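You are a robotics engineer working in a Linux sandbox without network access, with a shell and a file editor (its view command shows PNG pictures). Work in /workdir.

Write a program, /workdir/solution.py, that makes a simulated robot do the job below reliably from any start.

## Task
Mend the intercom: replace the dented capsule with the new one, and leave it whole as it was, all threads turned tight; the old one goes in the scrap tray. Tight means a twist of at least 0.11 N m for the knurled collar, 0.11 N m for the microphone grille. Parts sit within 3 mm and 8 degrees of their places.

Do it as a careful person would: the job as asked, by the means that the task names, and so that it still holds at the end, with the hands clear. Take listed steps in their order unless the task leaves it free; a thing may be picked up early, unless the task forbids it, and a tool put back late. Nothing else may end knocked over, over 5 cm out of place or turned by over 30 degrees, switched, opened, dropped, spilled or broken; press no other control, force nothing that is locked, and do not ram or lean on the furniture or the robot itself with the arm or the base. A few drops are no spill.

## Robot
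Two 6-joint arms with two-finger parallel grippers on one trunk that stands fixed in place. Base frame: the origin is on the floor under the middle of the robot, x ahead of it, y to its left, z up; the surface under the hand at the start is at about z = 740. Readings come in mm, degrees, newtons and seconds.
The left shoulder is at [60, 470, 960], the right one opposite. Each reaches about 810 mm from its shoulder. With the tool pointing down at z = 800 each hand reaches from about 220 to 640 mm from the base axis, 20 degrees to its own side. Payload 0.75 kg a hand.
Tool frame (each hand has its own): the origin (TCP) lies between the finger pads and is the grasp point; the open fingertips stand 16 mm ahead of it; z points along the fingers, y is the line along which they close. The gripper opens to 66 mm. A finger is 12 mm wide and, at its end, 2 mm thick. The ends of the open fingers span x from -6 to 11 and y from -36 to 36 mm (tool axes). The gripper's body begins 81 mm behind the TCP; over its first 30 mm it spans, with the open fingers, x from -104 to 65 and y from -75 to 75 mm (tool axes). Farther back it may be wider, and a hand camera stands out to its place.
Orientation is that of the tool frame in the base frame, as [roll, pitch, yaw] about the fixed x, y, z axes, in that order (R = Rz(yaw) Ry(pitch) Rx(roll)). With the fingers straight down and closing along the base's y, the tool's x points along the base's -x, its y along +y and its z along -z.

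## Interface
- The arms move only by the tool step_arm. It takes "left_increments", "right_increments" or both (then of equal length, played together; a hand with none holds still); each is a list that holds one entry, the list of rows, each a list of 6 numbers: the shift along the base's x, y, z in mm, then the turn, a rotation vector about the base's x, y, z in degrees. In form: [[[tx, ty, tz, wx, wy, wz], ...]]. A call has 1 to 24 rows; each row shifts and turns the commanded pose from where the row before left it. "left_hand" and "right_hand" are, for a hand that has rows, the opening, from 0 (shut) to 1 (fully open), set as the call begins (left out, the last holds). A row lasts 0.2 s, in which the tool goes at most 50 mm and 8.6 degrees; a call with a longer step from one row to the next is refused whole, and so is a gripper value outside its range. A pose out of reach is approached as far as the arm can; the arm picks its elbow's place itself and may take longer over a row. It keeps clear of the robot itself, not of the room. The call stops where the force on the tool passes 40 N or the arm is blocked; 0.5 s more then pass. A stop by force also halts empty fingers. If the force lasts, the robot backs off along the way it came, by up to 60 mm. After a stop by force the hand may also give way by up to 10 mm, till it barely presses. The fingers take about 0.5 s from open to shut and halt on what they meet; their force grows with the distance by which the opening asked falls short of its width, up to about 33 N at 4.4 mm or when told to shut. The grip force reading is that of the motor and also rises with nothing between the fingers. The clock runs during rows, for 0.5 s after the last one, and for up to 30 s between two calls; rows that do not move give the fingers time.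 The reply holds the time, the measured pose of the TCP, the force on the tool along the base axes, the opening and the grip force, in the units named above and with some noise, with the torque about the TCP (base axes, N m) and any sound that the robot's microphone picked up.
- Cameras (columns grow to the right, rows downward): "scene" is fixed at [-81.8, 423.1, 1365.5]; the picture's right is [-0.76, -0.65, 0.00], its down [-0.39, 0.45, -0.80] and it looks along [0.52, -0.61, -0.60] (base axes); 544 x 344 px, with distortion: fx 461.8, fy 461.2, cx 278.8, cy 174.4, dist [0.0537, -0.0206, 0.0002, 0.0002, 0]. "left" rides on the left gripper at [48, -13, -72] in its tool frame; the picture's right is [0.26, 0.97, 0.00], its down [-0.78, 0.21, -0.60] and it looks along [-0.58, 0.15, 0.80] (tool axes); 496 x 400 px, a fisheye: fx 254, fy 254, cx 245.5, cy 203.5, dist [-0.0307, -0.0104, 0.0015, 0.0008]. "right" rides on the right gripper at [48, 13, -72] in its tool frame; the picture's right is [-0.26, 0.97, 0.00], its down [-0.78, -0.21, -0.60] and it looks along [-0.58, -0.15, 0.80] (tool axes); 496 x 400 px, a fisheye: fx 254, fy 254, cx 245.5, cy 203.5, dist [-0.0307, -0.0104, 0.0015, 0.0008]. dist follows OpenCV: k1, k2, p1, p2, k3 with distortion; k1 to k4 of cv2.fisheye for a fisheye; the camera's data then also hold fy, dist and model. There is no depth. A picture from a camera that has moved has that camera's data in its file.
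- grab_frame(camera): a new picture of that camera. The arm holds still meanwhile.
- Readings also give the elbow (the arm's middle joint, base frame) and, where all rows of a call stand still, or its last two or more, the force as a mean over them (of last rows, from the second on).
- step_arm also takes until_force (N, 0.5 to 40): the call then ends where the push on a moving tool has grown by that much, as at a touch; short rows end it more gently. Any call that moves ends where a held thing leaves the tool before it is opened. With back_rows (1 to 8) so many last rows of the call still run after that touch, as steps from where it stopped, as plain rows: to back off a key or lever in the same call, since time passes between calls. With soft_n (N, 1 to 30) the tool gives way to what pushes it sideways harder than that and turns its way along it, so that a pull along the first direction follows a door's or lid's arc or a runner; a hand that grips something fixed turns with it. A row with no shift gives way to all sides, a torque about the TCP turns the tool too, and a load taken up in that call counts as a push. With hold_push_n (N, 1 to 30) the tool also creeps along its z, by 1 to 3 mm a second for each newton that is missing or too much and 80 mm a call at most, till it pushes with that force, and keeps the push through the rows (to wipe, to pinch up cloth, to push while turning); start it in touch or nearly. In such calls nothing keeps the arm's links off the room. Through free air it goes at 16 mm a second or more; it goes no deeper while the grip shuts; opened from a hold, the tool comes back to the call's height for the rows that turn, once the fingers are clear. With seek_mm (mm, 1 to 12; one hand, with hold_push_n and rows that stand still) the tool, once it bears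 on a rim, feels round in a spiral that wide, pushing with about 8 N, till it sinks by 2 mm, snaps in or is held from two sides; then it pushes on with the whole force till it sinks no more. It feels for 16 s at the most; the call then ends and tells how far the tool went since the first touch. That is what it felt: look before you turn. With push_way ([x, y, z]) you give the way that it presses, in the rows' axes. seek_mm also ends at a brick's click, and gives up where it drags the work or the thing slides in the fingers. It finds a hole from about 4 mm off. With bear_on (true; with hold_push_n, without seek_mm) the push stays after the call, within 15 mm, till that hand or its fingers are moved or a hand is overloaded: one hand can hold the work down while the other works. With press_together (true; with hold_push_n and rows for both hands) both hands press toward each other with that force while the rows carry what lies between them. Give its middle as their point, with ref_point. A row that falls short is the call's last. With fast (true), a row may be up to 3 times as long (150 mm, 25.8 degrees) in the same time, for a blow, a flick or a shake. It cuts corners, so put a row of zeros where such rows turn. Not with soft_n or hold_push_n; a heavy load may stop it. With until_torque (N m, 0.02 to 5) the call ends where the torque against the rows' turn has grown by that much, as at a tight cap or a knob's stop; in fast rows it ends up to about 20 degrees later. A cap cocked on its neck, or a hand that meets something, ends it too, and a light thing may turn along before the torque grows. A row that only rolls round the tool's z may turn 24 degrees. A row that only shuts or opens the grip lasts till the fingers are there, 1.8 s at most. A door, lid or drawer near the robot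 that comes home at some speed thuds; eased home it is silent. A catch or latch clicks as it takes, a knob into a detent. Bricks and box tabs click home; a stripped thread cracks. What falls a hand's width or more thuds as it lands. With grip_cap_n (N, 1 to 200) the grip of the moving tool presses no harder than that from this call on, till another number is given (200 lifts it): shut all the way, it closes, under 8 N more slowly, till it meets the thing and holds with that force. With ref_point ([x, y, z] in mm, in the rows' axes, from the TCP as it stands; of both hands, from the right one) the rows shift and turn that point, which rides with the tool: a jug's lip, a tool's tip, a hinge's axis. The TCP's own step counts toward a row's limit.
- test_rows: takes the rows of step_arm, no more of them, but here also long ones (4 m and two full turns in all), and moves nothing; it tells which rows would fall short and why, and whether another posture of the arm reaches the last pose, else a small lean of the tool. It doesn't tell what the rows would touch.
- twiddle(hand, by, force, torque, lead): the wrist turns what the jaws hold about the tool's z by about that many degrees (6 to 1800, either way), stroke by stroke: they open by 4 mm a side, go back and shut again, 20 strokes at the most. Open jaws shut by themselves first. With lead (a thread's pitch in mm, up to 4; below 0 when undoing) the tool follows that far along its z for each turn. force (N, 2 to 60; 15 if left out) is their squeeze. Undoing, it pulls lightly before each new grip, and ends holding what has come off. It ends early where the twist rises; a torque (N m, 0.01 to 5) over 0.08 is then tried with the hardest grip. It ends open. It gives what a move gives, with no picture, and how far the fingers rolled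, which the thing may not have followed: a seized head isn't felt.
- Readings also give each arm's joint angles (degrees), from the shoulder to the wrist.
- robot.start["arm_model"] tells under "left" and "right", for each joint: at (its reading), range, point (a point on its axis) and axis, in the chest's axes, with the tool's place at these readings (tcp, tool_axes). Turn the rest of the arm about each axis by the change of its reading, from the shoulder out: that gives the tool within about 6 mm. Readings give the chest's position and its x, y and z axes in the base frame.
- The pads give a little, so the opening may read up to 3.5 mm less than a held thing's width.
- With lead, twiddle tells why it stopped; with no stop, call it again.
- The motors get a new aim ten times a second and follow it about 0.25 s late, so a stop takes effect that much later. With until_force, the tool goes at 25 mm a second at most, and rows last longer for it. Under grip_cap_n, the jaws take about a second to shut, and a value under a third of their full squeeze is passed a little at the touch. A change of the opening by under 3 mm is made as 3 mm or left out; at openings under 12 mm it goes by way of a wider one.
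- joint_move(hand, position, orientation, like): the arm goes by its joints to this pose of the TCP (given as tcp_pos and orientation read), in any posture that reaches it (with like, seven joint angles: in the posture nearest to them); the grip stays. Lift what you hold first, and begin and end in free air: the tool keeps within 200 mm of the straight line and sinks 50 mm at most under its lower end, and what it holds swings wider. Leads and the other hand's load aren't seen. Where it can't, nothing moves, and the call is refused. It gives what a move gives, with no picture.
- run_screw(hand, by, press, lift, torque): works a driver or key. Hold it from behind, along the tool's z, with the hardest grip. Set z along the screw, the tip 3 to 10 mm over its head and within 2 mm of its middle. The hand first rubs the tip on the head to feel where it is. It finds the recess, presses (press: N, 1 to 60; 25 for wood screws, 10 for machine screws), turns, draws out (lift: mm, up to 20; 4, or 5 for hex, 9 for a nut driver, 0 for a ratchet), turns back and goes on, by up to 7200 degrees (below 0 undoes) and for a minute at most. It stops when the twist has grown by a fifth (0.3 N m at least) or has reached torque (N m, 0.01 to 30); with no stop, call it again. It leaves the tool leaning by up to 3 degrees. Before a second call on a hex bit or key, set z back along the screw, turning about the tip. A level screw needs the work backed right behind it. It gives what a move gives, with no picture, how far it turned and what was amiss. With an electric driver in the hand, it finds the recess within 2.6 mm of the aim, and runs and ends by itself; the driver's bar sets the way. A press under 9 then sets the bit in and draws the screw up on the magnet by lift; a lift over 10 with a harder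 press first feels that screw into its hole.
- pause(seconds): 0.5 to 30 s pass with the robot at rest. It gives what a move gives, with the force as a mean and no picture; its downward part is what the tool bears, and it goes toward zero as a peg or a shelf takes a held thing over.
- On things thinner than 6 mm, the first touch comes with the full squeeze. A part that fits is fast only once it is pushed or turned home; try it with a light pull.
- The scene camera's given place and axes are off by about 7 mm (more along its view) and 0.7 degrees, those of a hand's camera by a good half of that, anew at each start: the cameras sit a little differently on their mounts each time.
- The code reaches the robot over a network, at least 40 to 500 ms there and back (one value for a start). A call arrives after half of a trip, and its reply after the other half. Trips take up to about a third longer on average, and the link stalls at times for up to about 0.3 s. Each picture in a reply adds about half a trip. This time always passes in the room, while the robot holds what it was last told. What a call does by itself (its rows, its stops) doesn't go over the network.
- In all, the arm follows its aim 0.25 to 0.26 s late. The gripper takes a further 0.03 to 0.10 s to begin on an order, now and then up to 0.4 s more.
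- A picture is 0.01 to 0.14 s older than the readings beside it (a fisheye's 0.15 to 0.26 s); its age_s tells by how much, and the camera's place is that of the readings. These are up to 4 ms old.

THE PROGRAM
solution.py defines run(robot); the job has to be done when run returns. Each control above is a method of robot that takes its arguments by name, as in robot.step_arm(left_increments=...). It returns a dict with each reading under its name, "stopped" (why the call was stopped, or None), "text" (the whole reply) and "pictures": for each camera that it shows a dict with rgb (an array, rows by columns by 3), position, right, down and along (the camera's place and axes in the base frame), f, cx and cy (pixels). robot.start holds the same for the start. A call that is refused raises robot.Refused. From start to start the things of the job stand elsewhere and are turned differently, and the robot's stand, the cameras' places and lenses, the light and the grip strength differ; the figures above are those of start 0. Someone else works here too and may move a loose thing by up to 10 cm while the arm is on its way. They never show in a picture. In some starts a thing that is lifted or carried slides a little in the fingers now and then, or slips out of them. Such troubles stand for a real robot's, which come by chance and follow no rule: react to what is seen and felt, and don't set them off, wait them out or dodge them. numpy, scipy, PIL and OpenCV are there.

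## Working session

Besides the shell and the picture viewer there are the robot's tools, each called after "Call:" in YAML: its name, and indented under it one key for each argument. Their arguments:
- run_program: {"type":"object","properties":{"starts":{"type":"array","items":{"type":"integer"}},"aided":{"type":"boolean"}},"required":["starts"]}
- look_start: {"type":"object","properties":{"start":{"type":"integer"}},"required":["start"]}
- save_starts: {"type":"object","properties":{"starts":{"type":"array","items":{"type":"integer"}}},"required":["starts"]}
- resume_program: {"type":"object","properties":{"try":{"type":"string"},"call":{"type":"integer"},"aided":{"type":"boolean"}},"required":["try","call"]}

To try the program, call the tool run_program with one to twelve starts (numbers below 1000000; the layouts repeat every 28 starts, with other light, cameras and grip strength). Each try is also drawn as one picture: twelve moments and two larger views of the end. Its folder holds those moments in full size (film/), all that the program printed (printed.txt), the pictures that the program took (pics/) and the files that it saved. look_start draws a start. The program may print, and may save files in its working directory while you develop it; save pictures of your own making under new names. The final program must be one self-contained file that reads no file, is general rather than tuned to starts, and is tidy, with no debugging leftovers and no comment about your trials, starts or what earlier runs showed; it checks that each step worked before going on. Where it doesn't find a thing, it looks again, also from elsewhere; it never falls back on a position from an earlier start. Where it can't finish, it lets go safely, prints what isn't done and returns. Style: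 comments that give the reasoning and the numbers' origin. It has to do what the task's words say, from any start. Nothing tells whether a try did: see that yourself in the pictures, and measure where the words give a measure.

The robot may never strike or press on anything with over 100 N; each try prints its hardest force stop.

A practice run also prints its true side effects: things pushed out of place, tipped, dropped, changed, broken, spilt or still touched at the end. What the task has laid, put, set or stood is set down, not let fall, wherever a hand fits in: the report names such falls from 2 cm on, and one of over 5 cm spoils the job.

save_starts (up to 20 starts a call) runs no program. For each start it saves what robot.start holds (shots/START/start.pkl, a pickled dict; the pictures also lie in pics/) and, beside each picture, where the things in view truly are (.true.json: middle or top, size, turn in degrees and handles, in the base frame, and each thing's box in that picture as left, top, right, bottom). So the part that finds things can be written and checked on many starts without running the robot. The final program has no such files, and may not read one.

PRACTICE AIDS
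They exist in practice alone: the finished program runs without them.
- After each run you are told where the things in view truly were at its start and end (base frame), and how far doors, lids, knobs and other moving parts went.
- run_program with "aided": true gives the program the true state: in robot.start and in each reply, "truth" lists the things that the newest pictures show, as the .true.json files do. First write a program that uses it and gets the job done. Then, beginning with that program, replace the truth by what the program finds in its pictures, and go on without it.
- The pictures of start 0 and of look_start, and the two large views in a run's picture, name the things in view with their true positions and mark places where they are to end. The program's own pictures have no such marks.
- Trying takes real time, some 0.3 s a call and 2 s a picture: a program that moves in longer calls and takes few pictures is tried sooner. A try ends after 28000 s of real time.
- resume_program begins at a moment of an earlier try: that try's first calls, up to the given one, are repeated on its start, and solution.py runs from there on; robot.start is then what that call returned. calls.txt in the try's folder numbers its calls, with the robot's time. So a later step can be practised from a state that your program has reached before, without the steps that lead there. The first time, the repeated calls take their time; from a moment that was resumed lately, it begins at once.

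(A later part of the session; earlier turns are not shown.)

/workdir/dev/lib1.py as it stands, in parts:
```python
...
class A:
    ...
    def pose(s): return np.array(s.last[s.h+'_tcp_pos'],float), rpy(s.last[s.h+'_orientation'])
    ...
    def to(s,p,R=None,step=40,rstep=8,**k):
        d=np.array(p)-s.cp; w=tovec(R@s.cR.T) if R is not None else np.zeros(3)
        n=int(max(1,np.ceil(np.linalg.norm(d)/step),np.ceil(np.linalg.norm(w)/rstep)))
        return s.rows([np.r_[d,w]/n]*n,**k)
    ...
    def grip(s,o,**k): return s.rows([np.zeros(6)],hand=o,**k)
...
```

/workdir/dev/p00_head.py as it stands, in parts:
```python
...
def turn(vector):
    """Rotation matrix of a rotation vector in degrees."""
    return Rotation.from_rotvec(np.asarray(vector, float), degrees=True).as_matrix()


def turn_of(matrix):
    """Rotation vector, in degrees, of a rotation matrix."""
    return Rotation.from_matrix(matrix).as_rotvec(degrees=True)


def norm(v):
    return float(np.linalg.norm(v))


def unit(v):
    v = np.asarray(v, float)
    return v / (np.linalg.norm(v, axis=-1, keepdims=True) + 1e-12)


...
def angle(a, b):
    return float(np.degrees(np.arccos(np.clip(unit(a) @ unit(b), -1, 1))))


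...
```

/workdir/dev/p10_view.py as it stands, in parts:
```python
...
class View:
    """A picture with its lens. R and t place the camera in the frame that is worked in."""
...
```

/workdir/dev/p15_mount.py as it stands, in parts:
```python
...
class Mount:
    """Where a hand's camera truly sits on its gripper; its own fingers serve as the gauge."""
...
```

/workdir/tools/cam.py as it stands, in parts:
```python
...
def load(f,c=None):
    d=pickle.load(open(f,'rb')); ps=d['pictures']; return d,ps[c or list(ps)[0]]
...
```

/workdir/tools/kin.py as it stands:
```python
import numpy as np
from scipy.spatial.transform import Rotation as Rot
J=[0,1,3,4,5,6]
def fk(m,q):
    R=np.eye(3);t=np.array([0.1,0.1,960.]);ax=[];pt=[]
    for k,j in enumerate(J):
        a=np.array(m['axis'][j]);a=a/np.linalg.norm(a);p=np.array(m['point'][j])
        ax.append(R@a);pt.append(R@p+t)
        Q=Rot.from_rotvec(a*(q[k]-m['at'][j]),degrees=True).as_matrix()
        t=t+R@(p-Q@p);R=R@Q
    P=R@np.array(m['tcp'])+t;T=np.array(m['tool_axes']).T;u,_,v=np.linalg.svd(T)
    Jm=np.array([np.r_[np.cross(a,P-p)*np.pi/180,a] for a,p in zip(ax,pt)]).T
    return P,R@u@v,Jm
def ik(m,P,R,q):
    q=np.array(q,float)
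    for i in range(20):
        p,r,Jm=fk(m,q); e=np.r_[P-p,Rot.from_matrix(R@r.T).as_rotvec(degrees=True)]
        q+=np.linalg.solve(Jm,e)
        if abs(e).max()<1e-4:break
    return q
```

```bash
cd /workdir && cat dev/e6.py && cat > tools/an4.py <<'E'
import sys,pickle; sys.path.insert(0,'tools')
from kin import *
np.set_printoptions(precision=2,suppress=True,linewidth=190)
DOWN=np.diag([-1.,1,-1])
for s in (0,):
    log,am=pickle.load(open(f'runs/009_start{s}/log.pkl','rb')); m=am['right']
    st=pickle.load(open(f'shots/{s}/start.pkl','rb'))
    R0=Rot.from_euler('xyz',st['right_orientation'],degrees=True).as_matrix()
    for l in log[-62:-22]:
        q=np.array(l['right_joint angles'])[J]
        c=ik(m,l['cp'],l['cR']@R0.T@DOWN,q)
        Jm=fk(m,q)[2]; T=(Jm[:3].T@np.array(l['right_ft_force'])*180/np.pi/1000+Jm[3:].T@np.array(l['right_torque']))
        print(l['cp'].round(0),c-q,T,l['right_ft_force'],l['right_torque'])
E
python3 tools/an4.py
```

```text
def run(robot):
    L=A(robot,'left'); a=A(robot,'right')
    m=[t for t in robot.start['truth'] if t['name']=='intercom microphone'][0]['centre']
    for b,y in((L,250),(a,-420)):
        b.to([250,y,1000],DOWN)
        b.to([250,y,860],rv([0,25,0])@DOWN)
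        for o in (1,.75,.5,.25,0): b.grip(o); b.snap(f'f_{b.h}_{int(o*100)}')
        b.grip(1); b.to([250,y,1000],DOWN)
    a.to([m[0],m[1],1000]); a.snap('h1000')
    a.to([m[0],m[1],940]); a.snap('h940')
    a.to([m[0],m[1],890]); a.snap('h890')
    a.roll(160-a.j6())
    for i in range(8):
        a.snap(f'r{i}'); a.roll(-40)
    for i in range(8,12):
        a.snap(f'r{i}'); a.roll(80)
    a.roll(40-a.j6())
    a.to([m[0],m[1],890],DOWN)
    rng=np.random.default_rng(0)
    for i in range(60):
        sc=(8 if i<30 else 2.5)
        a.to(np.array([m[0],m[1],900])+rng.uniform(-sc,sc,3),rv(rng.uniform(-sc/4,sc/4,3))@DOWN)
        if i%5==0: a.snap(f'j{i//5}')
    for i,ang in enumerate((25,45)):
        a.to([m[0]-45,m[1],885-i*15],rv([0,-ang,0])@DOWN); a.snap(f's{i}')
    pickle.dump((a.log,robot.start['arm_model']),open('log.pkl','wb'))
[348. -53. 893.] [-0.04 -0.08 -0.43 -0.09 -0.41  0.21] [0.01 0.96 2.03 0.03 1.13 0.01] [-3.7, -5.3, -1.3] [0.13, -0.07, -0.01]
[348. -45. 901.] [-0.24 -1.54  0.78  0.46 -1.58  0.21] [-0.02  0.46 -0.47 -0.09 -0.49 -0.04] [2.0, 2.7, -1.0] [-0.18, 0.06, 0.05]
[352. -56. 904.] [-0.22 -1.21  0.28  0.04 -0.79 -0.21] [0.13 1.31 1.35 0.13 0.41 0.02] [-1.9, -2.2, -2.5] [0.16, -0.02, -0.02]
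[343. -50. 892.] [-0.1  -0.78  0.94 -0.1  -1.25  0.37] [-0.22 -1.02 -1.88 -0.06 -0.99  0.02] [3.5, 4.5, 1.5] [-0.1, 0.09, -0.02]
[348. -51. 908.] [-0.2  -1.86  1.27  0.69 -1.45 -0.18] [ 0.31 -0.3  -2.55  0.06 -1.88 -0.05] [5.3, 8.6, -0.4] [-0.13, 0.04, 0.05]
[349. -51. 894.] [ 0.15 -0.6   1.28 -0.01 -1.37  0.23] [-0.59 -0.6  -1.08 -0.18 -0.49 -0.02] [2.9, 2.1, 1.1] [-0.12, 0.15, 0.02]
[346. -43. 907.] [ 0.22 -0.31  0.49 -0.21 -0.85  0.53] [-0.13  0.95  2.68 -0.01  1.76  0.  ] [-5.0, -7.9, -1.1] [0.11, -0.03, 0.0]
[348. -52. 898.] [-0.24 -1.82  1.06  0.28 -1.16 -0.34] [ 0.03 -0.16 -2.68  0.12 -2.02  0.05] [5.9, 8.9, -1.0] [-0.04, 0.13, -0.05]
[339. -44. 905.] [ 0.06 -0.13  0.08  0.17 -0.67  0.46] [ 0.25  0.61  2.12 -0.    1.42 -0.06] [-4.6, -6.3, -0.6] [0.08, -0.12, 0.06]
[343. -55. 899.] [-0.23 -1.82  1.34  0.08 -1.71  0.05] [ 0.32 -0.48 -2.7   0.24 -1.87  0.05] [5.0, 8.7, -0.2] [-0.05, 0.15, -0.05]
[344. -54. 893.] [-0.21 -0.53  0.21  0.18 -0.82 -0.45] [-0.12  0.48  0.47  0.07  0.03  0.05] [-0.5, -1.0, -1.2] [0.21, -0.04, -0.05]
[341. -42. 898.] [ 0.03  0.29 -0.42  0.23 -0.28 -0.09] [-0.24  0.49  2.26 -0.18  1.58 -0.04] [-4.3, -7.5, -0.2] [0.07, -0.15, 0.04]
[345. -42. 900.] [-0.28 -0.35  0.31  0.53 -1.26 -0.24] [-0.21  0.44  1.73 -0.15  1.37  0.02] [-3.0, -5.2, 0.2] [-0.19, 0.02, -0.02]
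[353. -50. 904.] [ 0.02 -1.32  1.01  0.1  -1.33  0.13] [-0.01 -0.46 -2.3  -0.01 -1.63  0.01] [5.1, 7.3, 0.1] [-0.13, 0.08, -0.01]
[345. -45. 903.] [ 0.05 -1.85  1.06  0.06 -1.52  0.52] [ 0.43 -0.18 -2.9   0.16 -2.15 -0.  ] [5.9, 10.3, -0.8] [-0.17, 0.13, 0.0]
[353. -42. 892.] [-0.04  0.43 -0.85  0.42 -0.12 -0.12] [-0.23  0.75  2.44 -0.11  1.59 -0.  ] [-4.6, -7.5, -0.6] [0.14, -0.08, 0.0]
[340. -41. 906.] [ 0.03 -1.49  0.48 -0.09 -0.82  0.33] [-0.29 -0.79 -3.1  -0.06 -2.11  0.04] [6.6, 9.2, 0.4] [-0.12, 0.09, -0.04]
[351. -42. 896.] [-0.12  0.28 -0.54  0.1  -0.51 -0.24] [ 0.37  0.57  2.47  0.22  1.68 -0.01] [-5.8, -7.3, -0.3] [0.19, -0.03, 0.01]
[339. -45. 902.] [ 0.01 -0.38 -0.46  0.07 -0.3   0.49] [ 0.13  0.73  2.02  0.1   1.23 -0.01] [-4.1, -5.8, -0.9] [0.17, -0.06, 0.01]
[350. -49. 907.] [-0.16 -0.26  0.17  0.54 -0.92 -0.18] [-0.13  0.78  2.69 -0.07  1.82  0.01] [-5.5, -8.4, -0.8] [0.12, -0.13, -0.01]
[344. -50. 907.] [-0.09 -1.82  0.85  0.16 -1.07  0.01] [ 0.16  0.1  -2.5   0.11 -1.98  0.01] [5.8, 9.2, -1.2] [-0.13, 0.16, -0.01]
[352. -53. 894.] [-0.21 -0.13  0.03  0.48 -0.62 -0.09] [-0.43  0.91  2.52 -0.22  1.58 -0.01] [-4.2, -7.5, -0.9] [0.06, -0.13, 0.01]
[351. -48. 897.] [-0.16 -0.1   0.03  0.36 -0.62 -0.29] [0.13 0.47 2.43 0.02 1.7  0.02] [-5.6, -7.6, -0.1] [0.13, -0.14, -0.02]
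[353. -51. 901.] [-0.17 -0.97  0.73  0.38 -0.98  0.39] [-0.2  -0.74 -2.05 -0.11 -1.25 -0.04] [4.5, 5.6, 0.9] [-0.16, 0.08, 0.04]
[345. -42. 893.] [-0.16 -1.33  0.79  0.06 -1.12 -0.13] [ 0.4  -0.11 -2.04  0.19 -1.52  0.01] [4.0, 7.5, -0.7] [-0.12, 0.12, -0.01]
[338. -51. 893.] [ 0.04 -1.48  0.54  0.04 -0.88  0.25] [ 0.07 -0.25 -2.57  0.07 -1.83  0.01] [5.4, 8.4, -0.7] [-0.11, 0.14, -0.01]
[353. -55. 906.] [-0.13  0.27 -0.55  0.06 -0.25  0.35] [-0.19  0.57  2.31  0.01  1.56  0.  ] [-4.6, -7.2, -0.5] [0.15, -0.04, 0.0]
[346. -41. 904.] [ 0.02 -0.12  0.21  0.26 -1.28  0.03] [-0.15  1.09  2.58 -0.13  1.67 -0.04] [-4.3, -7.1, -1.2] [-0.06, -0.06, 0.04]
[352. -49. 898.] [ 0.02 -1.78  0.99  0.3  -1.57  0.43] [-0.25  0.09 -2.6  -0.12 -2.08 -0.03] [6.8, 8.8, -1.5] [-0.12, 0.07, 0.03]
[352. -44. 903.] [-0.14  0.19 -0.66  0.35 -0.32 -0.06] [-0.02  0.68  2.23 -0.11  1.45  0.  ] [-4.5, -6.6, -0.7] [0.08, -0.14, -0.01]
[348. -50. 898.] [ 0.09 -0.83  0.76  0.03 -1.07  0.6 ] [-0.03 -0.76 -1.89  0.02 -1.06  0.01] [3.7, 5.3, 1.1] [-0.17, 0.15, -0.01]
[345. -47. 900.] [ 0.25 -0.84  0.07 -0.1  -0.74  0.28] [-0.13  0.76  0.29 -0.   -0.09 -0.01] [0.6, 0.4, -1.5] [-0.01, 0.07, 0.01]
[346. -51. 902.] [ 0.01 -1.68  0.63  0.1  -0.98 -0.12] [ 0.36 -0.27 -2.75  0.19 -2.01  0.01] [5.6, 9.5, -0.6] [-0.12, 0.16, -0.01]
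[348. -49. 899.] [-0.11 -0.17 -0.48  0.13 -0.23  0.27] [0.19 1.04 2.23 0.02 1.27 0.01] [-4.3, -5.6, -1.4] [0.07, -0.13, -0.01]
[346. -48. 902.] [ 0.28 -0.57  0.4  -0.03 -1.1   0.14] [-0.08  0.74  1.95  0.05  1.16  0.02] [-3.7, -5.6, -1.0] [0.18, -0.05, -0.02]
[344. -50. 898.] [ 0.29 -1.44  1.01  0.09 -1.31  0.59] [ 0.33 -0.43 -2.65  0.17 -1.86  0.01] [5.2, 8.8, -0.2] [-0.12, 0.14, -0.01]
[348. -49. 902.] [-0.15 -0.71  0.16  0.32 -0.75  0.04] [ 0.59  1.14  1.54  0.13  0.62 -0.02] [-3.2, -2.7, -2.1] [0.1, -0.17, 0.02]
[344. -51. 902.] [ 0.1  -1.53  0.71  0.07 -1.04  0.29] [ 0.03  0.21 -2.41  0.05 -1.96 -0.01] [6.0, 8.9, -1.5] [-0.13, 0.14, 0.01]
[347. -50. 901.] [-0.06 -0.78 -0.23 -0.04 -0.66  0.36] [0.26 1.52 1.36 0.1  0.27 0.01] [-1.8, -1.7, -3.1] [0.17, -0.12, -0.01]
[344. -49. 898.] [ 0.2  -1.02  0.7   0.2  -1.62  0.32] [-0.08  0.11 -0.96 -0.03 -0.74 -0.02] [2.7, 3.6, -0.5] [-0.12, 0.1, 0.02]
```

```bash
cd /workdir && cat > dev/e9.py <<'E'
J=[0,1,3,4,5,6]
def run(robot):
    a=A(robot,'right'); m=robot.start['arm_model']['right']
    L=A(robot,'left'); L.to([250,330,1050],DOWN)
    r=robot.joint_move(hand='right',position=[350,-200,930],orientation=[180,0,180]); a.last=r
    print(r['text']); a.cp=np.array([350.,-200,930]); a.cR=DOWN.copy()
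    def q(): return np.array(a.last['right_joint angles'])[J]
    def show(tag):
        c=ik(m,a.cp,a.cR,q()); p,R=a.pose(); qq=ik(m,p,R,q())
        print(tag,round(a.last['time'],1),'q',q(),'lag',c-qq,'dp',p-a.cp,'F',a.last['right_ft_force'],a.last['right_torque'])
    def wait(s):
        a.last=robot.pause(seconds=s)
    np.set_printoptions(precision=2,suppress=True,linewidth=200)
    show('jm'); wait(1); show(' w1'); wait(3); show(' w3')
    for dz,step in ((-30,30),(30,30),(-30,3),(30,3),(-2,2),(-2,2),(-2,2),(-2,2),(-2,2),(-2,2),(-2,2),(-2,2),(-2,2),(-2,2),(-1,1),(-1,1),(-.5,1),(-.5,1),(-.5,1),(-10,2)):
        a.to(a.cp+[0,0,dz],step=step); show(f'dz{dz}/{step}')
        if abs(dz)>5: wait(1); show('    w1')
    for dr,step in ((20,20),(-20,20),(20,2),(-2,2),(-2,2),(-2,2),(-2,2),(-2,2),(-2,2),(-1,1),(-1,1),(-1,1)):
        a.to(a.cp+np.array([.73,.68,0])*dr,step=step); show(f'dr{dr}/{step}')
        if abs(dr)>5: wait(1); show('    w1')
    a.to([250,-330,900]); a.grip(0); a.to([250,-330,790]); show('pre')
    for i in range(16):
        a.to(a.cp+[0,0,-4],step=1); show(f'press {a.cp[2]}')
    for i in range(12):
        a.to(a.cp+[0,0,4],step=1); show(f'press {a.cp[2]}')
E
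(cat dev/lib1.py tools/kin.py dev/e9.py) > solution.py
```

```text
(no output)
```

Call:
run_program:
  starts: [0]

```text
start 0: the program ran to its end; ended at 98 s after 75 calls; force stops 4, the hardest at 48 N; side effects: none; picture: runs/012_start0/film.png
truly, at the start (base frame, mm): intercom microphone middle [346.0, -49.0, 778.0], turned -62.0 degrees; new capsule middle [436.0, -285.0, 763.0], turned -135.0 degrees; microphone grille middle [346.0, -49.0, 831.0], turned -62.0 degrees; scrap tray top [438.0, 122.0, 744.0], turned -115.0 degrees; capsule board middle [421.0, -257.0, 748.0], turned -81.0 degrees; scrap tray middle [438.0, 122.0, 751.0], turned -115.0 degrees; intercom leaflet middle [638.0, -56.0, 873.0], turned -92.0 degrees
truly, at the end (base frame, mm): intercom microphone middle [346.0, -49.0, 778.0], turned -62.0 degrees; new capsule middle [436.0, -285.0, 763.0], turned -135.0 degrees; microphone grille middle [346.0, -49.0, 831.0], turned -62.0 degrees; scrap tray top [438.0, 122.0, 744.0], turned -115.0 degrees; capsule board middle [421.0, -257.0, 748.0], turned -81.0 degrees; scrap tray middle [438.0, 122.0, 751.0], turned -115.0 degrees
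lag [ 0.24  5.52 -0.39  0.27 -5.69 -0.01] dp [-1.2 -2.5 22.1] F [-1.8, -0.1, 4.1] [0.09, -0.04, 0.04]
press 730.0 79.5 q [ 36.   14.  145.5   0.   21.1  36. ] lag [ 0.29  6.49 -0.47  0.28 -6.58  0.03] dp [-1.  -2.6 26. ] F [-4.7, -3.9, 26.0] [-0.19, 0.38, 0.04]
STOP stopped in row 4 (right hand): the force on the tool passed its limit at 44 N (the readings are from after the stop); the commanded pose is now the measured one
press 726.0 81.0 q [ 36.   13.9 145.5   0.   21.1  36. ] lag [ 0.31  7.55 -0.65  0.06 -7.4   0.25] dp [-1.2 -2.5 30.1] F [-1.7, 0.0, 4.6] [0.09, -0.02, 0.0]
press 730.0 82.4 q [ 36.   13.6 145.5   0.1  22.   35.9] lag [ 0.41  6.88 -0.59 -0.08 -7.37  0.39] dp [-2.9 -4.  27.4] F [1.1, 0.8, -5.4] [0.16, -0.17, -0.03]
press 734.0 83.8 q [ 36.   12.7 145.5   0.1  23.   35.9] lag [ 0.32  6.76 -0.41  0.13 -7.49  0.2 ] dp [-2.8 -3.8 27.2] F [0.8, 1.0, -5.4] [0.17, -0.16, -0.02]
press 738.0 85.3 q [ 36.   11.7 145.5   0.1  23.8  35.9] lag [ 0.42  6.82 -0.34 -0.13 -7.42  0.53] dp [-2.3 -3.5 27.5] F [1.5, 2.6, -5.2] [0.07, -0.14, -0.04]
press 742.0 86.7 q [ 36.   10.8 145.5   0.2  24.9  35.8] lag [ 0.36  6.75 -0.32 -0.08 -7.5   0.43] dp [-3.1 -3.9 27.2] F [1.2, 0.9, -5.7] [0.15, -0.15, -0.05]
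press 746.0 88.1 q [ 36.    9.9 145.5   0.2  26.   35.8] lag [ 0.34  6.59 -0.19  0.03 -7.75  0.32] dp [-3.7 -4.4 26.8] F [-0.2, -0.2, -5.9] [0.1, -0.17, -0.1]
press 750.0 89.5 q [ 36.    9.1 145.5   0.2  26.9  35.8] lag [ 0.32  6.47 -0.09  0.02 -7.74  0.3 ] dp [-3.7 -4.3 26.5] F [-0.7, 0.8, -5.5] [0.12, -0.15, -0.03]
press 754.0 91.0 q [ 36.    8.1 145.4   0.2  27.8  35.8] lag [ 0.43  6.44 -0.02 -0.14 -7.72  0.66] dp [-3.5 -4.4 26.5] F [0.0, -0.9, -4.6] [0.12, -0.1, -0.08]
press 758.0 92.4 q [ 36.    7.2 145.4   0.2  28.8  35.8] lag [ 0.39  6.37  0.02 -0.14 -7.69  0.61] dp [-3.8 -4.4 26.3] F [0.3, 1.0, -4.8] [0.16, -0.14, -0.06]
press 762.0 93.8 q [ 36.    6.2 145.4   0.2  29.8  35.8] lag [ 0.39  6.34  0.   -0.14 -7.64  0.61] dp [-4.2 -4.7 26.1] F [-0.1, -0.6, -5.2] [0.15, -0.12, -0.09]
press 766.0 95.3 q [ 36.    5.1 145.3   0.2  31.   35.8] lag [ 0.34  6.49  0.08 -0.09 -8.01  0.53] dp [-4.8 -5.  26.9] F [0.8, -0.1, -4.9] [0.13, -0.14, -0.06]
press 770.0 96.7 q [ 36.    4.4 145.1   0.2  31.9  35.8] lag [ 0.38  6.25  0.26 -0.09 -7.96  0.46] dp [-4.3 -4.8 26.4] F [-0.7, 0.2, -5.0] [0.13, -0.13, -0.07]
press 774.0 98.1 q [ 35.9   3.3 145.    0.2  33.1  35.8] lag [ 0.43  6.38  0.21 -0.09 -8.04  0.41] dp [-4.8 -5.4 26.8] F [-1.1, -0.8, -5.2] [0.17, -0.11, -0.04]
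```

```bash
cd /workdir && cut -c1-190 runs/012_start0/printed.txt | head -100
```

```text
time: 3.0
left_tcp_pos: [251.9, 329.5, 1053.3]
left_orientation: [179.6, -0.5, 179.8]
left_ft_force: [4.0, -3.8, 2.2]
left_torque: [-0.07, -0.1, 0.0]
left_gripper_width: 66.0
left_finger_force: 0.0
left_joint angles: [36.2, -22.5, 0.0, 113.8, 0.0, 89.4, 35.9]
left_elbow: [12.0, 505.0, 1260.1]
right_tcp_pos: [349.3, -201.6, 919.7]
right_orientation: [-178.8, -1.2, -179.7]
right_ft_force: [6.0, 4.5, -0.3]
right_torque: [-0.1, 0.09, -0.03]
right_gripper_width: 66.0
right_finger_force: 0.0
right_joint angles: [42.9, 13.0, 0.0, 100.5, -0.1, 68.2, 42.6]
right_elbow: [152.0, -384.9, 1238.9]
chest position: [0.1, 0.1, 960.1]
chest axes: [[1.0, 0.0, 0.0], [0.0, 1.0, 0.0], [0.0, 0.0, 1.0]]
jm 3.0 q [ 42.9  13.  100.5  -0.1  68.2  42.6] lag [ 0.06 -1.5   0.    0.08 -0.2   0.35] dp [ -0.7  -1.6 -10.3] F [6.0, 4.5, -0.3] [-0.1, 0.09, -0.03]
 w1 4.6 q [ 42.9  12.9 100.7  -0.1  68.1  42.6] lag [ 0.03 -1.4  -0.2   0.15 -0.02  0.29] dp [ -1.   -1.9 -10.6] F [5.8, 4.4, 0.1] [-0.1, 0.15, 0.03]
 w3 8.2 q [ 42.9  12.9 100.8  -0.1  68.   42.6] lag [-0.02 -1.38 -0.21  0.15 -0.04  0.24] dp [ -1.3  -1.7 -10.5] F [3.5, 4.2, -0.2] [-0.08, 0.11, -0.01]
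dz-30/30 9.0 q [ 43.   13.9 103.6  -0.1  62.8  42.7] lag [-0.08 -0.11 -0.2   0.1  -0.04  0.18] dp [-1.2 -0.8 -1.7] F [0.6, 1.3, 2.7] [-0.08, 0.13, 0.0]
    w1 10.7 q [ 43.   14.  103.7  -0.1  62.7  42.7] lag [-0.06 -0.09 -0.38  0.1   0.12  0.19] dp [-1.5 -1.2 -2.4] F [0.3, 0.9, 2.3] [-0.13, 0.11, 0.0]
dz30/30 11.5 q [ 43.1  13.1 101.5  -0.1  67.4  42.7] lag [-0.14 -1.55 -0.99  0.08  0.56  0.14] dp [ -3.8  -2.6 -15.4] F [0.0, 1.1, -4.0] [0.1, -0.1, -0.02]
    w1 13.1 q [ 43.1  13.  101.4  -0.1  67.6  42.7] lag [-0.12 -1.51 -0.87  0.08  0.39  0.16] dp [ -3.6  -2.6 -14.5] F [0.1, 0.7, -4.2] [0.12, -0.15, 0.01]
dz-30/3 15.8 q [ 43.   14.  103.6  -0.1  62.8  42.7] lag [-0.09 -0.21 -0.09  0.1  -0.04  0.17] dp [-0.9 -0.4 -1.9] F [0.5, 1.2, 2.7] [-0.14, 0.15, 0.02]
    w1 17.4 q [ 43.   14.  103.6  -0.1  62.8  42.7] lag [-0.09 -0.2  -0.2   0.1   0.05  0.17] dp [-1.1 -0.6 -2.3] F [1.0, 1.2, 2.5] [-0.13, 0.15, 0.01]
dz30/3 20.0 q [ 43.1  12.8 101.6  -0.1  67.6  42.7] lag [-0.1  -1.3  -1.16  0.08  0.49  0.18] dp [ -4.4  -3.5 -14.5] F [0.9, 0.3, -3.5] [0.11, -0.17, 0.0]
    w1 21.6 q [ 43.1  12.8 101.6  -0.1  67.6  42.7] lag [-0.11 -1.31 -1.04  0.08  0.38  0.18] dp [ -4.2  -3.3 -14. ] F [1.0, 0.2, -4.2] [0.14, -0.09, 0.01]
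dz-2/2 22.5 q [ 43.1  12.7 101.6  -0.1  67.6  42.7] lag [-0.13 -1.14 -0.81  0.16  0.05  0.12] dp [ -4.   -3.2 -11.7] F [1.1, 2.1, -1.8] [-0.05, 0.07, -0.01]
dz-2/2 23.3 q [ 43.1  12.7 101.6  -0.1  67.5  42.7] lag [-0.08 -0.96 -0.61  0.07 -0.13  0.2 ] dp [-3.5 -2.8 -9.5] F [0.0, 0.1, -1.8] [-0.15, 0.12, -0.01]
dz-2/2 24.1 q [ 43.1  12.7 101.5  -0.1  66.9  42.7] lag [-0.1  -0.79 -0.45  0.13  0.04  0.16] dp [-2.3 -1.8 -7.6] F [1.2, 1.1, -0.2] [-0.11, 0.14, 0.02]
dz-2/2 24.9 q [ 43.1  12.7 101.6  -0.1  66.6  42.7] lag [-0.11 -0.61 -0.31  0.11  0.15  0.14] dp [-1.5 -0.8 -5.7] F [2.6, 2.0, 1.1] [-0.11, 0.16, -0.01]
dz-2/2 25.8 q [ 43.1  12.7 101.7  -0.1  66.2  42.7] lag [-0.1  -0.51 -0.16  0.1   0.04  0.15] dp [-1.1 -0.5 -4.3] F [1.9, 2.2, 2.5] [-0.14, 0.13, 0.02]
dz-2/2 26.6 q [ 43.1  12.7 102.   -0.1  65.9  42.8] lag [-0.11 -0.35 -0.25  0.1  -0.03  0.15] dp [-1.6 -0.9 -3.6] F [0.9, 1.5, 2.1] [-0.14, 0.14, 0.03]
dz-2/2 27.4 q [ 43.1  12.7 102.   -0.1  65.7  42.8] lag [-0.15 -0.19 -0.12  0.17 -0.1   0.08] dp [-1.2 -0.5 -1.9] F [1.2, 2.1, 4.0] [-0.15, 0.15, 0.04]
dz-2/2 28.5 q [ 43.1  12.9 102.3  -0.1  65.3  42.8] lag [-0.1  -0.13 -0.19  0.09 -0.03  0.16] dp [-1.2 -0.6 -1.8] F [0.9, 0.4, 1.9] [-0.1, 0.14, 0.01]
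dz-2/2 29.3 q [ 43.1  12.9 102.5  -0.1  65.   42.8] lag [-0.11 -0.06 -0.13  0.09 -0.16  0.15] dp [-1.3 -0.6 -1. ] F [-0.2, 0.7, 2.5] [-0.14, 0.12, 0.02]
dz-2/2 30.1 q [ 43.1  13.  102.7  -0.1  64.7  42.8] lag [-0.11 -0.03 -0.16  0.09 -0.15  0.15] dp [-1.4 -0.7 -1. ] F [0.0, 0.8, 2.8] [-0.12, 0.13, 0.0]
dz-1/1 30.9 q [ 43.1  13.1 102.9  -0.1  64.3  42.8] lag [-0.12 -0.07 -0.24  0.09 -0.04  0.14] dp [-1.5 -0.7 -1.6] F [1.4, 0.1, 2.2] [-0.13, 0.13, -0.01]
dz-1/1 31.8 q [ 43.   13.3 102.9  -0.1  64.3  42.8] lag [-0.12 -0.16 -0.18  0.1  -0.16  0.14] dp [-1.6 -0.8 -1.9] F [0.3, -0.3, 2.1] [-0.15, 0.16, 0.03]
dz-0.5/1 32.6 q [ 43.   13.4 102.9  -0.1  64.1  42.8] lag [-0.1  -0.19 -0.17  0.09  0.01  0.16] dp [-1.1 -0.5 -2.1] F [0.8, 1.2, 2.7] [-0.12, 0.11, -0.02]
dz-0.5/1 33.4 q [ 43.   13.4 103.   -0.1  64.   42.8] lag [-0.09 -0.14 -0.21  0.09 -0.01  0.17] dp [-1.2 -0.7 -1.9] F [1.4, 1.2, 2.2] [-0.13, 0.14, -0.03]
dz-0.5/1 34.3 q [ 43.   13.4 103.   -0.1  64.   42.8] lag [-0.12 -0.13 -0.16  0.18 -0.14  0.1 ] dp [-1.3 -0.8 -1.6] F [0.4, 1.2, 2.3] [-0.18, 0.11, -0.03]
dz-10/2 35.9 q [ 43.   14.2 103.8  -0.1  62.3  42.8] lag [-0.06 -0.08 -0.16  0.1  -0.11  0.2 ] dp [-1.1 -0.9 -1.3] F [0.9, 0.0, 2.8] [-0.13, 0.15, -0.02]
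    w1 37.5 q [ 43.   14.3 103.9  -0.1  62.3  42.8] lag [-0.09 -0.1  -0.2   0.18 -0.12  0.13] dp [-1.3 -1.1 -1.6] F [1.0, 1.1, 2.9] [-0.13, 0.14, -0.01]
dr20/20 38.3 q [43.  17.3 99.8 -0.1 63.6 42.8] lag [-0.1   0.16 -1.17  0.11  0.24  0.15] dp [-4.5 -3.7 -4.3] F [-5.0, -3.6, -0.3] [0.13, -0.11, 0.03]
    w1 40.0 q [43.  17.4 99.6 -0.1 63.7 42.8] lag [-0.11  0.01 -0.92  0.11  0.13  0.14] dp [-3.9 -3.  -4.2] F [-4.1, -4.5, -0.1] [0.15, -0.1, 0.0]
dr-20/20 40.8 q [ 43.   15.6 103.5  -0.1  62.5  42.8] lag [-0.11 -1.48  0.24  0.15 -0.38  0.03] dp [-1.4 -0.9 -9.1] F [5.3, 4.8, -1.5] [-0.13, 0.14, 0.01]
    w1 42.4 q [ 43.   15.4 103.9  -0.1  62.3  42.8] lag [-0.08 -1.29 -0.25  0.15 -0.08  0.06] dp [ -2.5  -2.2 -10. ] F [5.4, 4.6, -1.6] [-0.13, 0.13, 0.02]
dr20/2 45.0 q [43.  17.7 99.5 -0.1 63.6 42.8] lag [-0.1  -0.26 -0.77  0.11  0.26  0.15] dp [-3.1 -2.4 -5.5] F [-4.7, -4.7, -1.1] [0.13, -0.14, -0.01]
    w1 46.6 q [43.  17.7 99.4 -0.1 63.6 42.8] lag [-0.1  -0.29 -0.68  0.11  0.2   0.15] dp [-2.9 -2.2 -5.3] F [-4.1, -4.9, 0.3] [0.09, -0.14, 0.0]
dr-2/2 47.5 q [43.  17.8 99.4 -0.1 63.6 42.8] lag [-0.1  -0.65 -0.13  0.11  0.01  0.15] dp [-1.34 -0.74 -5.3 ] F [-0.3, -0.5, 0.9] [-0.05, 0.01, -0.01]
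dr-2/2 48.3 q [43.  17.8 99.5 -0.1 63.6 42.8] lag [-0.1  -0.99  0.24  0.12 -0.16  0.15] dp [-0.48  0.02 -6.  ] F [2.7, 2.0, 1.8] [-0.14, 0.13, 0.02]
dr-2/2 49.1 q [ 43.   17.7 100.3  -0.1  63.4  42.8] lag [-0.08 -1.33 -0.06  0.06 -0.02  0.11] dp [-1.72 -1.12 -9.8 ] F [4.2, 3.0, -0.6] [-0.11, 0.12, -0.02]
dr-2/2 50.0 q [ 43.   17.7 100.6  -0.1  63.3  42.8] lag [-0.07 -1.61  0.18  0.07 -0.13  0.11] dp [ -1.16  -0.66 -10.6 ] F [5.0, 5.3, 0.2] [-0.12, 0.1, -0.02]
dr-2/2 50.8 q [ 43.   17.5 101.   -0.1  63.1  42.8] lag [-0.13 -1.68  0.13  0.15 -0.07  0.02] dp [ -1.4  -0.7 -11.3] F [4.7, 5.5, -1.4] [-0.14, 0.12, -0.02]
dr-2/2 51.6 q [ 43.   17.1 101.6  -0.1  62.9  42.8] lag [-0.11 -1.67  0.06  0.15 -0.01  0.03] dp [ -1.44  -0.94 -11.5 ] F [5.1, 6.6, -0.9] [-0.16, 0.19, -0.03]
dr-1/1 52.5 q [ 43.   16.9 101.9  -0.1  62.9  42.8] lag [-0.09 -1.58  0.12  0.15 -0.17  0.05] dp [ -1.41  -1.06 -10.5 ] F [5.8, 4.9, -0.3] [-0.14, 0.08, -0.04]
dr-1/1 53.3 q [ 43.   16.7 102.3  -0.1  62.7  42.8] lag [-0.06 -1.6  -0.09  0.15  0.07  0.09] dp [ -1.58  -1.58 -11.6 ] F [5.5, 4.1, -1.3] [-0.11, 0.11, 0.0]
dr-1/1 54.1 q [ 43.   16.6 102.6  -0.1  62.6  42.8] lag [-0.06 -1.63 -0.07  0.07  0.    0.12] dp [ -1.85  -1.5  -11.7 ] F [5.8, 6.0, -1.2] [-0.11, 0.13, -0.02]
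pre 58.4 q [ 36.2   6.  145.    0.   29.2  36. ] lag [ 0.11  0.09 -0.02  0.05 -0.2   0.17] dp [-0.2 -0.8  0.3] F [1.5, 0.3, 2.9] [-0.1, 0.11, 0.06]
press 786.0 59.9 q [ 36.3   7.  145.    0.   28.5  36.3] lag [ 0.12 -0.1   0.04  0.01 -0.44  0.01] dp [-0.9 -1.3 -0.3] F [0.1, 0.1, 2.6] [-0.11, 0.15, 0.02]
press 782.0 61.3 q [ 36.4   7.9 145.    0.   27.6  36.4] lag [-0.05 -0.01  0.1   0.14 -0.51 -0.27] dp [-0.8 -0.6  0.2] F [0.4, 0.1, 2.7] [-0.11, 0.15, 0.05]
press 778.0 62.7 q [ 36.4   8.9 145.1   0.   26.5  36.4] lag [ 0.03 -0.15  0.14  0.14 -0.41 -0.2 ] dp [-0.4 -0.7 -0.3] F [0.3, 0.3, 3.5] [-0.11, 0.13, 0.02]
press 774.0 64.2 q [ 36.3   9.9 145.1  -0.1  25.4  36.4] lag [ 0.04 -0.18  0.24  0.15 -0.48 -0.19] dp [ 0.  -0.5 -0.2] F [1.2, 0.2, 2.6] [-0.09, 0.14, 0.07]
press 770.0 65.6 q [ 36.3  10.8 145.2  -0.1  24.5  36.5] lag [-0.   -0.13  0.11  0.15 -0.4  -0.24] dp [-0.6 -0.7 -0.3] F [1.4, -1.0, 3.0] [-0.13, 0.12, 0.04]
press 766.0 67.0 q [ 36.3  11.7 145.2  -0.1  23.4  36.5] lag [ 0.11 -0.09  0.09  0.11 -0.27 -0.19] dp [-0.1 -0.8 -0.2] F [0.8, 0.9, 2.8] [-0.15, 0.18, 0.05]
press 762.0 68.5 q [ 36.3  12.9 145.2  -0.1  22.5  36.5] lag [ 0.05 -0.25  0.16  0.06 -0.55 -0.21] dp [-1.  -1.1 -0.7] F [-0.2, -0.3, 2.8] [-0.1, 0.15, 0.07]
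press 758.0 69.9 q [ 36.3  14.  145.3  -0.1  21.3  36.5] lag [ 0.01 -0.36  0.03  0.17 -0.1  -0.35] dp [-0.9 -1.  -1.4] F [0.1, 0.4, 3.2] [-0.14, 0.19, 0.07]
press 754.0 71.3 q [ 36.3  14.1 145.3  -0.1  21.2  36.5] lag [ 0.07  0.52 -0.02  0.18 -0.92 -0.29] dp [-0.9 -1.3  2.1] F [-2.6, -3.2, 24.6] [-0.2, 0.42, 0.03]
STOP stopped in row 4 (right hand): the force on the tool passed its limit at 48 N (the readings are from after the stop); the commanded pose is now the measured one
press 750.0 72.6 q [ 36.1  13.9 145.5  -0.1  21.3  36.2] lag [ 0.22  1.55 -0.11  0.31 -2.14 -0.06] dp [-1.5 -2.7  6.2] F [-0.9, -0.1, 2.3] [-0.12, 0.15, 0.1]
press 746.0 74.0 q [ 36.   14.  145.5  -0.2  21.2  36.2] lag [ 0.29  2.5  -0.16  0.26 -2.89  0.05] dp [-1.  -2.6 10. ] F [-6.0, -6.6, 28.6] [-0.18, 0.37, 0.05]
STOP stopped in row 4 (right hand): the force on the tool passed its limit at 40 N (the readings are from after the stop); the commanded pose is now the measured one
press 742.0 75.4 q [ 36.1  14.  145.5  -0.1  21.2  36.1] lag [ 0.29  3.5  -0.18  0.1  -3.95  0.2 ] dp [-1.2 -2.5 14.1] F [-0.9, 1.0, 7.2] [-0.03, 0.1, 0.09]
press 738.0 76.8 q [ 36.   14.  145.5  -0.1  21.2  36.1] lag [ 0.29  4.49 -0.29  0.27 -4.76  0.04] dp [-1.  -2.6 18. ] F [-5.6, -5.1, 27.9] [-0.2, 0.47, 0.05]
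STOP stopped in row 3 (right hand): the force on the tool passed its limit at 45 N (the readings are from after the stop); the commanded pose is now the measured one
press 734.0 78.0 q [ 36.   13.9 145.5   0.   21.1  36. ] lag [ 0.24  5.52 -0.39  0.27 -5.69 -0.01] dp [-1.2 -2.5 22.1] F [-1.8, -0.1, 4.1] [0.09, -0.04, 0.04]
press 730.0 79.5 q [ 36.   14.  145.5   0.   21.1  36. ] lag [ 0.29  6.49 -0.47  0.28 -6.58  0.03] dp [-1.  -2.6 26. ] F [-4.7, -3.9, 26.0] [-0.19, 0.38, 0.04]
STOP stopped in row 4 (right hand): the force on the tool passed its limit at 44 N (the readings are from after the stop); the commanded pose is now the measured one
press 726.0 81.0 q [ 36.   13.9 145.5   0.   21.1  36. ] lag [ 0.31  7.55 -0.65  0.06 -7.4   0.25] dp [-1.2 -2.5 30.1] F [-1.7, 0.0, 4.6] [0.09, -0.02, 0.0]
press 730.0 82.4 q [ 36.   13.6 145.5   0.1  22.   35.9] lag [ 0.41  6.88 -0.59 -0.08 -7.37  0.39] dp [-2.9 -4.  27.4] F [1.1, 0.8, -5.4] [0.16, -0.17, -0.03]
press 734.0 83.8 q [ 36.   12.7 145.5   0.1  23.   35.9] lag [ 0.32  6.76 -0.41  0.13 -7.49  0.2 ] dp [-2.8 -3.8 27.2] F [0.8, 1.0, -5.4] [0.17, -0.16, -0.02]
press 738.0 85.3 q [ 36.   11.7 145.5   0.1  23.8  35.9] lag [ 0.42  6.82 -0.34 -0.13 -7.42  0.53] dp [-2.3 -3.5 27.5] F [1.5, 2.6, -5.2] [0.07, -0.14, -0.04]
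press 742.0 86.7 q [ 36.   10.8 145.5   0.2  24.9  35.8] lag [ 0.36  6.75 -0.32 -0.08 -7.5   0.43] dp [-3.1 -3.9 27.2] F [1.2, 0.9, -5.7] [0.15, -0.15, -0.05]
press 746.0 88.1 q [ 36.    9.9 145.5   0.2  26.   35.8] lag [ 0.34  6.59 -0.19  0.03 -7.75  0.32] dp [-3.7 -4.4 26.8] F [-0.2, -0.2, -5.9] [0.1, -0.17, -0.1]
press 750.0 89.5 q [ 36.    9.1 145.5   0.2  26.9  35.8] lag [ 0.32  6.47 -0.09  0.02 -7.74  0.3 ] dp [-3.7 -4.3 26.5] F [-0.7, 0.8, -5.5] [0.12, -0.15, -0.03]
press 754.0 91.0 q [ 36.    8.1 145.4   0.2  27.8  35.8] lag [ 0.43  6.44 -0.02 -0.14 -7.72  0.66] dp [-3.5 -4.4 26.5] F [0.0, -0.9, -4.6] [0.12, -0.1, -0.08]
press 758.0 92.4 q [ 36.    7.2 145.4   0.2  28.8  35.8] lag [ 0.39  6.37  0.02 -0.14 -7.69  0.61] dp [-3.8 -4.4 26.3] F [0.3, 1.0, -4.8] [0.16, -0.14, -0.06]
press 762.0 93.8 q [ 36.    6.2 145.4   0.2  29.8  35.8] lag [ 0.39  6.34  0.   -0.14 -7.64  0.61] dp [-4.2 -4.7 26.1] F [-0.1, -0.6, -5.2] [0.15, -0.12, -0.09]
press 766.0 95.3 q [ 36.    5.1 145.3   0.2  31.   35.8] lag [ 0.34  6.49  0.08 -0.09 -8.01  0.53] dp [-4.8 -5.  26.9] F [0.8, -0.1, -4.9] [0.13, -0.14, -0.06]
press 770.0 96.7 q [ 36.    4.4 145.1   0.2  31.9  35.8] lag [ 0.38  6.25  0.26 -0.09 -7.96  0.46] dp [-4.3 -4.8 26.4] F [-0.7, 0.2, -5.0] [0.13, -0.13, -0.07]
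press 774.0 98.1 q [ 35.9   3.3 145.    0.2  33.1  35.8] lag [ 0.43  6.38  0.21 -0.09 -8.04  0.41] dp [-4.8 -5.4 26.8] F [-1.1, -0.8, -5.2] [0.17, -0.11, -0.04]
```

```bash
cd /workdir
cat > dev/p30_arm.py <<'E'
# ---------------------------------------------------------------- the arms

JOINTS = [0, 1, 3, 4, 5, 6]     # the third of the seven readings is no joint
OPEN = 66.                      # mm between the open pads


class Trouble(Exception):
    """A step did not work; the text tells what is amiss."""


class Arm:
    """One arm. Poses are (position, axes) as read, with the axes corrected by `lean`.

    Each joint trails its aim by a sag, plus or minus a slack that depends on the way it last
    went. Both are measured here and added to the aim, so that short moves run straight.
    """

    def __init__(self, robot, hand):
        self.robot, self.hand, self.model = robot, hand, robot.start['arm_model'][hand]
        self.mount, self.lean = Mount(hand), np.eye(3)
        self.slack = np.array([0.1, 0.6, 0.35, 0.1, 0.2, 0.15])     # degrees, till measure_slack has run
        self.sag, self.way = np.zeros(6), np.zeros(6)
        self.read(robot.start)
        self.aim = None

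    def read(self, reply):
        self.reply = reply
        value = {key[len(self.hand) + 1:]: reply[key] for key in reply if key.startswith(self.hand + '_')}
        self.p = np.array(value['tcp_pos'], float)
        self.R_read = Rotation.from_euler('xyz', value['orientation'], degrees=True).as_matrix()
        self.q = self.joints_for(self.p, self.R_read, np.array(value['joint angles'], float)[JOINTS])
        self.width = float(value['gripper_width'])
        self.force = np.array(value.get('mean force', value['ft_force']), float)
        self.torque = np.array(value['torque'], float)

    @property
    def R(self):
        return self.lean @ self.R_read

    def chain(self, q):
        """The tool's position and axes at these joint angles, and the joints' points and axes."""
        R, t = np.eye(3), np.array(self.robot.start['chest position'], float)
        points, axes = [], []
        for j, reading in zip(JOINTS, q):
            point, axis = np.array(self.model['point'][j]), unit(self.model['axis'][j])
            points.append(R @ point + t)
            axes.append(R @ axis)
            step = turn(axis * (reading - self.model['at'][j]))
            R, t = R @ step, t + R @ (point - step @ point)
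        tool = Rotation.from_matrix(np.transpose(self.model['tool_axes'])).as_matrix()
        return R @ self.model['tcp'] + t, R @ tool, np.array(points), np.array(axes)

    def joints_for(self, p, R, q):
        """The joint angles nearest to q that give this pose as read (Newton's method)."""
        for _ in range(25):
            at, axes_now, points, axes = self.chain(q)
            miss = np.r_[p - at, turn_of(R @ axes_now.T)]
            if np.abs(miss).max() < 1e-3:
                break
            jacobian = np.c_[np.radians(np.cross(axes, at - points)), axes].T
            step = np.linalg.solve(jacobian.T @ jacobian + 1e-4 * np.eye(6), jacobian.T @ miss)
            q = q + step * min(1, 25 / np.abs(step).max())
        return q

    def sync(self):
        """A joint move sets the commanded pose outright, so that it is known from then on."""
        p, R = np.round(self.p, 1), self.R_read
        orientation = Rotation.from_matrix(R).as_euler('xyz', degrees=True)
        self.read(self.robot.joint_move(hand=self.hand, position=p.tolist(), orientation=orientation.tolist(),
                                        like=np.insert(self.q, 2, 0).tolist()))
        self.aim = p, R

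    def send(self, aims, **options):
        """Leads the commanded pose through these poses, one for each row; tells if it was stopped."""
        for first in range(0, len(aims), 24):
            rows = []
            for p, R in aims[first:first + 24]:
                rows.append(np.r_[p - self.aim[0], turn_of(R @ self.aim[1].T)].tolist())
                self.aim = p, R
            self.read(self.robot.step_arm(**{self.hand + '_increments': [rows]}, **options))
            if self.reply['stopped']:
                return True
        return False

    def lag(self):
        return self.joints_for(*self.aim, self.q) - self.q

    def path(self, p, R, pace, spin):
        """Joint angles along the straight way to a pose, pace mm and spin degrees a row."""
        shift, twist = p - self.p, turn_of(R @ self.R.T)
        count = int(np.ceil(max(norm(shift) / pace, norm(twist) / spin, 1)))
        path = [self.q]
        for s in np.arange(1, count + 1) / count:
            path.append(self.joints_for(self.p + s * shift, self.lean.T @ turn(s * twist) @ self.R, path[-1]))
        return path

    def follow(self, path, learn=True, rest=1, **options):
        """Runs the joints along a path; a row of its own first takes up the slack."""
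        aims, turned = [], path[0]
        for q in path[1:]:
            # A joint turns round only for more than the readings' rounding, 0.03 degrees.
            back = (np.abs(q - turned) > 0.03) & (np.sign(q - turned) != self.way)
            self.way = np.where(back, np.sign(q - turned), self.way)
            if back.any() and not aims:
                aims.append(self.chain(turned + self.sag + self.slack * self.way)[:2])
            turned = np.where(np.sign(q - turned) == self.way, q, turned)
            aims.append(self.chain(turned + self.sag + self.slack * self.way)[:2])
        stopped = self.send(aims + aims[-1:] * rest, **options)
        if learn and not stopped:
            self.sag = self.lag() - self.slack * self.way
        return stopped

    def go(self, p, R=None, pace=25., spin=6., **options):
        return self.follow(self.path(np.asarray(p, float), self.R if R is None else R, pace, spin), **options)

    def settle(self, p, R, pace=10., within=0.35):
        """Goes to a pose in free air and corrects what is left over."""
        for _ in range(6):
            self.go(p, R, pace)
            miss = self.p - p
            if max(norm(miss[:2]), 0.6 * abs(miss[2]), angle(self.R[:, 2], R[:, 2])) < within:
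                break

    def measure_slack(self):
        """Swings all joints by 2.5 degrees to and fro, well beyond their slack."""
        start, lags = self.q, []
        signs = np.array([1, -1, 1, 1, -1, 1])      # the shoulder, elbow and wrist nearly cancel
        for way in (signs, -signs, signs, -signs):
            self.follow([self.q] + list(np.linspace(self.q, start + 1.25 * way, 5)[1:]), rest=2)
            lags.append(self.lag() * way)
        self.slack = np.clip(0.95 * np.mean(lags, 0), 0.02, 2)
        self.sag = self.lag() - self.slack * self.way

    def roll(self, degrees, rise=0., pace=20., **options):
        """Turns the last joint alone, about the commanded z, while the aim rises by so many mm."""
        p, R = self.aim
        count = int(np.ceil(abs(degrees) / pace)) or 1
        stopped = self.send([(p + UP * rise * s, R @ turn(UP * degrees * s))
                             for s in np.arange(1, count + 1) / count], **options)
        self.way[5] = np.sign(degrees)
        return stopped

    def grip(self, width, force=200.):
        """Opens to this width, or shuts (0) with at most this force."""
        self.send([self.aim], **{self.hand + '_hand': min(width / OPEN, 1.)}, grip_cap_n=force)

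    def look(self):
        """A picture from the hand, placed by the reading that comes with it."""
        picture = self.robot.grab_frame(camera=self.hand)['pictures'][self.hand]
        given = View(picture)
        R = given.R @ self.mount.nominal.T
        p = given.t - R @ (MOUNT_AT * [1, self.mount.side, 1])
        view = self.mount.view(picture, self.width, self.lean @ R, p)
        view.tool = self.lean @ R, p
        return view


E
cat > dev/x1.py <<'E'
import pickle
np.set_printoptions(precision=2,suppress=True,linewidth=200)
def run(robot):
    L=Arm(robot,'left'); a=Arm(robot,'right')
    L.sync(); L.go([250,330,1050],DOWN)
    a.sync()
    m=np.array([t for t in robot.start['truth'] if t['name']=='intercom microphone'][0]['centre'],float); m[2]=930
    a.go(m,DOWN); print('miss',a.p-m)
    a.measure_slack(); print('slack',a.slack,'sag',a.sag)
    rng=np.random.default_rng(0)
    for i in range(14):
        sc=8 if i<7 else 1.5
        t=m+rng.uniform(-sc,sc,3); R=turn(rng.uniform(-sc/4,sc/4,3))@DOWN
        out=[]
        for k in range(4):
            a.go(t,R,10); out.append(np.r_[a.p-t,angle(a.R[:,2],R[:,2])])
        print(i,*out)
    a.settle(m,DOWN); t=m.copy()
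    for dz in (-3,-3,-10,3,3,10,-20,20,-1,1,-1,-1):
        t[2]+=dz; a.go(t,DOWN,3); print(dz,a.p-t,turn_of(a.R@DOWN.T))
    v=a.look(); print(v.tool[1]-a.p,turn_of(v.tool[0]@a.R.T))
    for d in (100,-300,300,-100):
        a.roll(d); print(d,a.p-t,angle(a.R[:,2],-UP),a.q)
        v=a.look(); print(v.tool[1]-a.p,turn_of(v.tool[0]@a.R.T))
E
cat > tools/mk.py <<'E'
import sys,glob
s=''.join(open(f).read() for f in sorted(glob.glob('/workdir/dev/p[0-9][0-9]_*.py')))
for f in sys.argv[1:]: s+='\n'+open('/workdir/dev/'+f+'.py').read()
compile(s,'s','exec'); open('/workdir/solution.py','w').write(s)
E
python3 tools/mk.py x1
```

```text
(no output)
```

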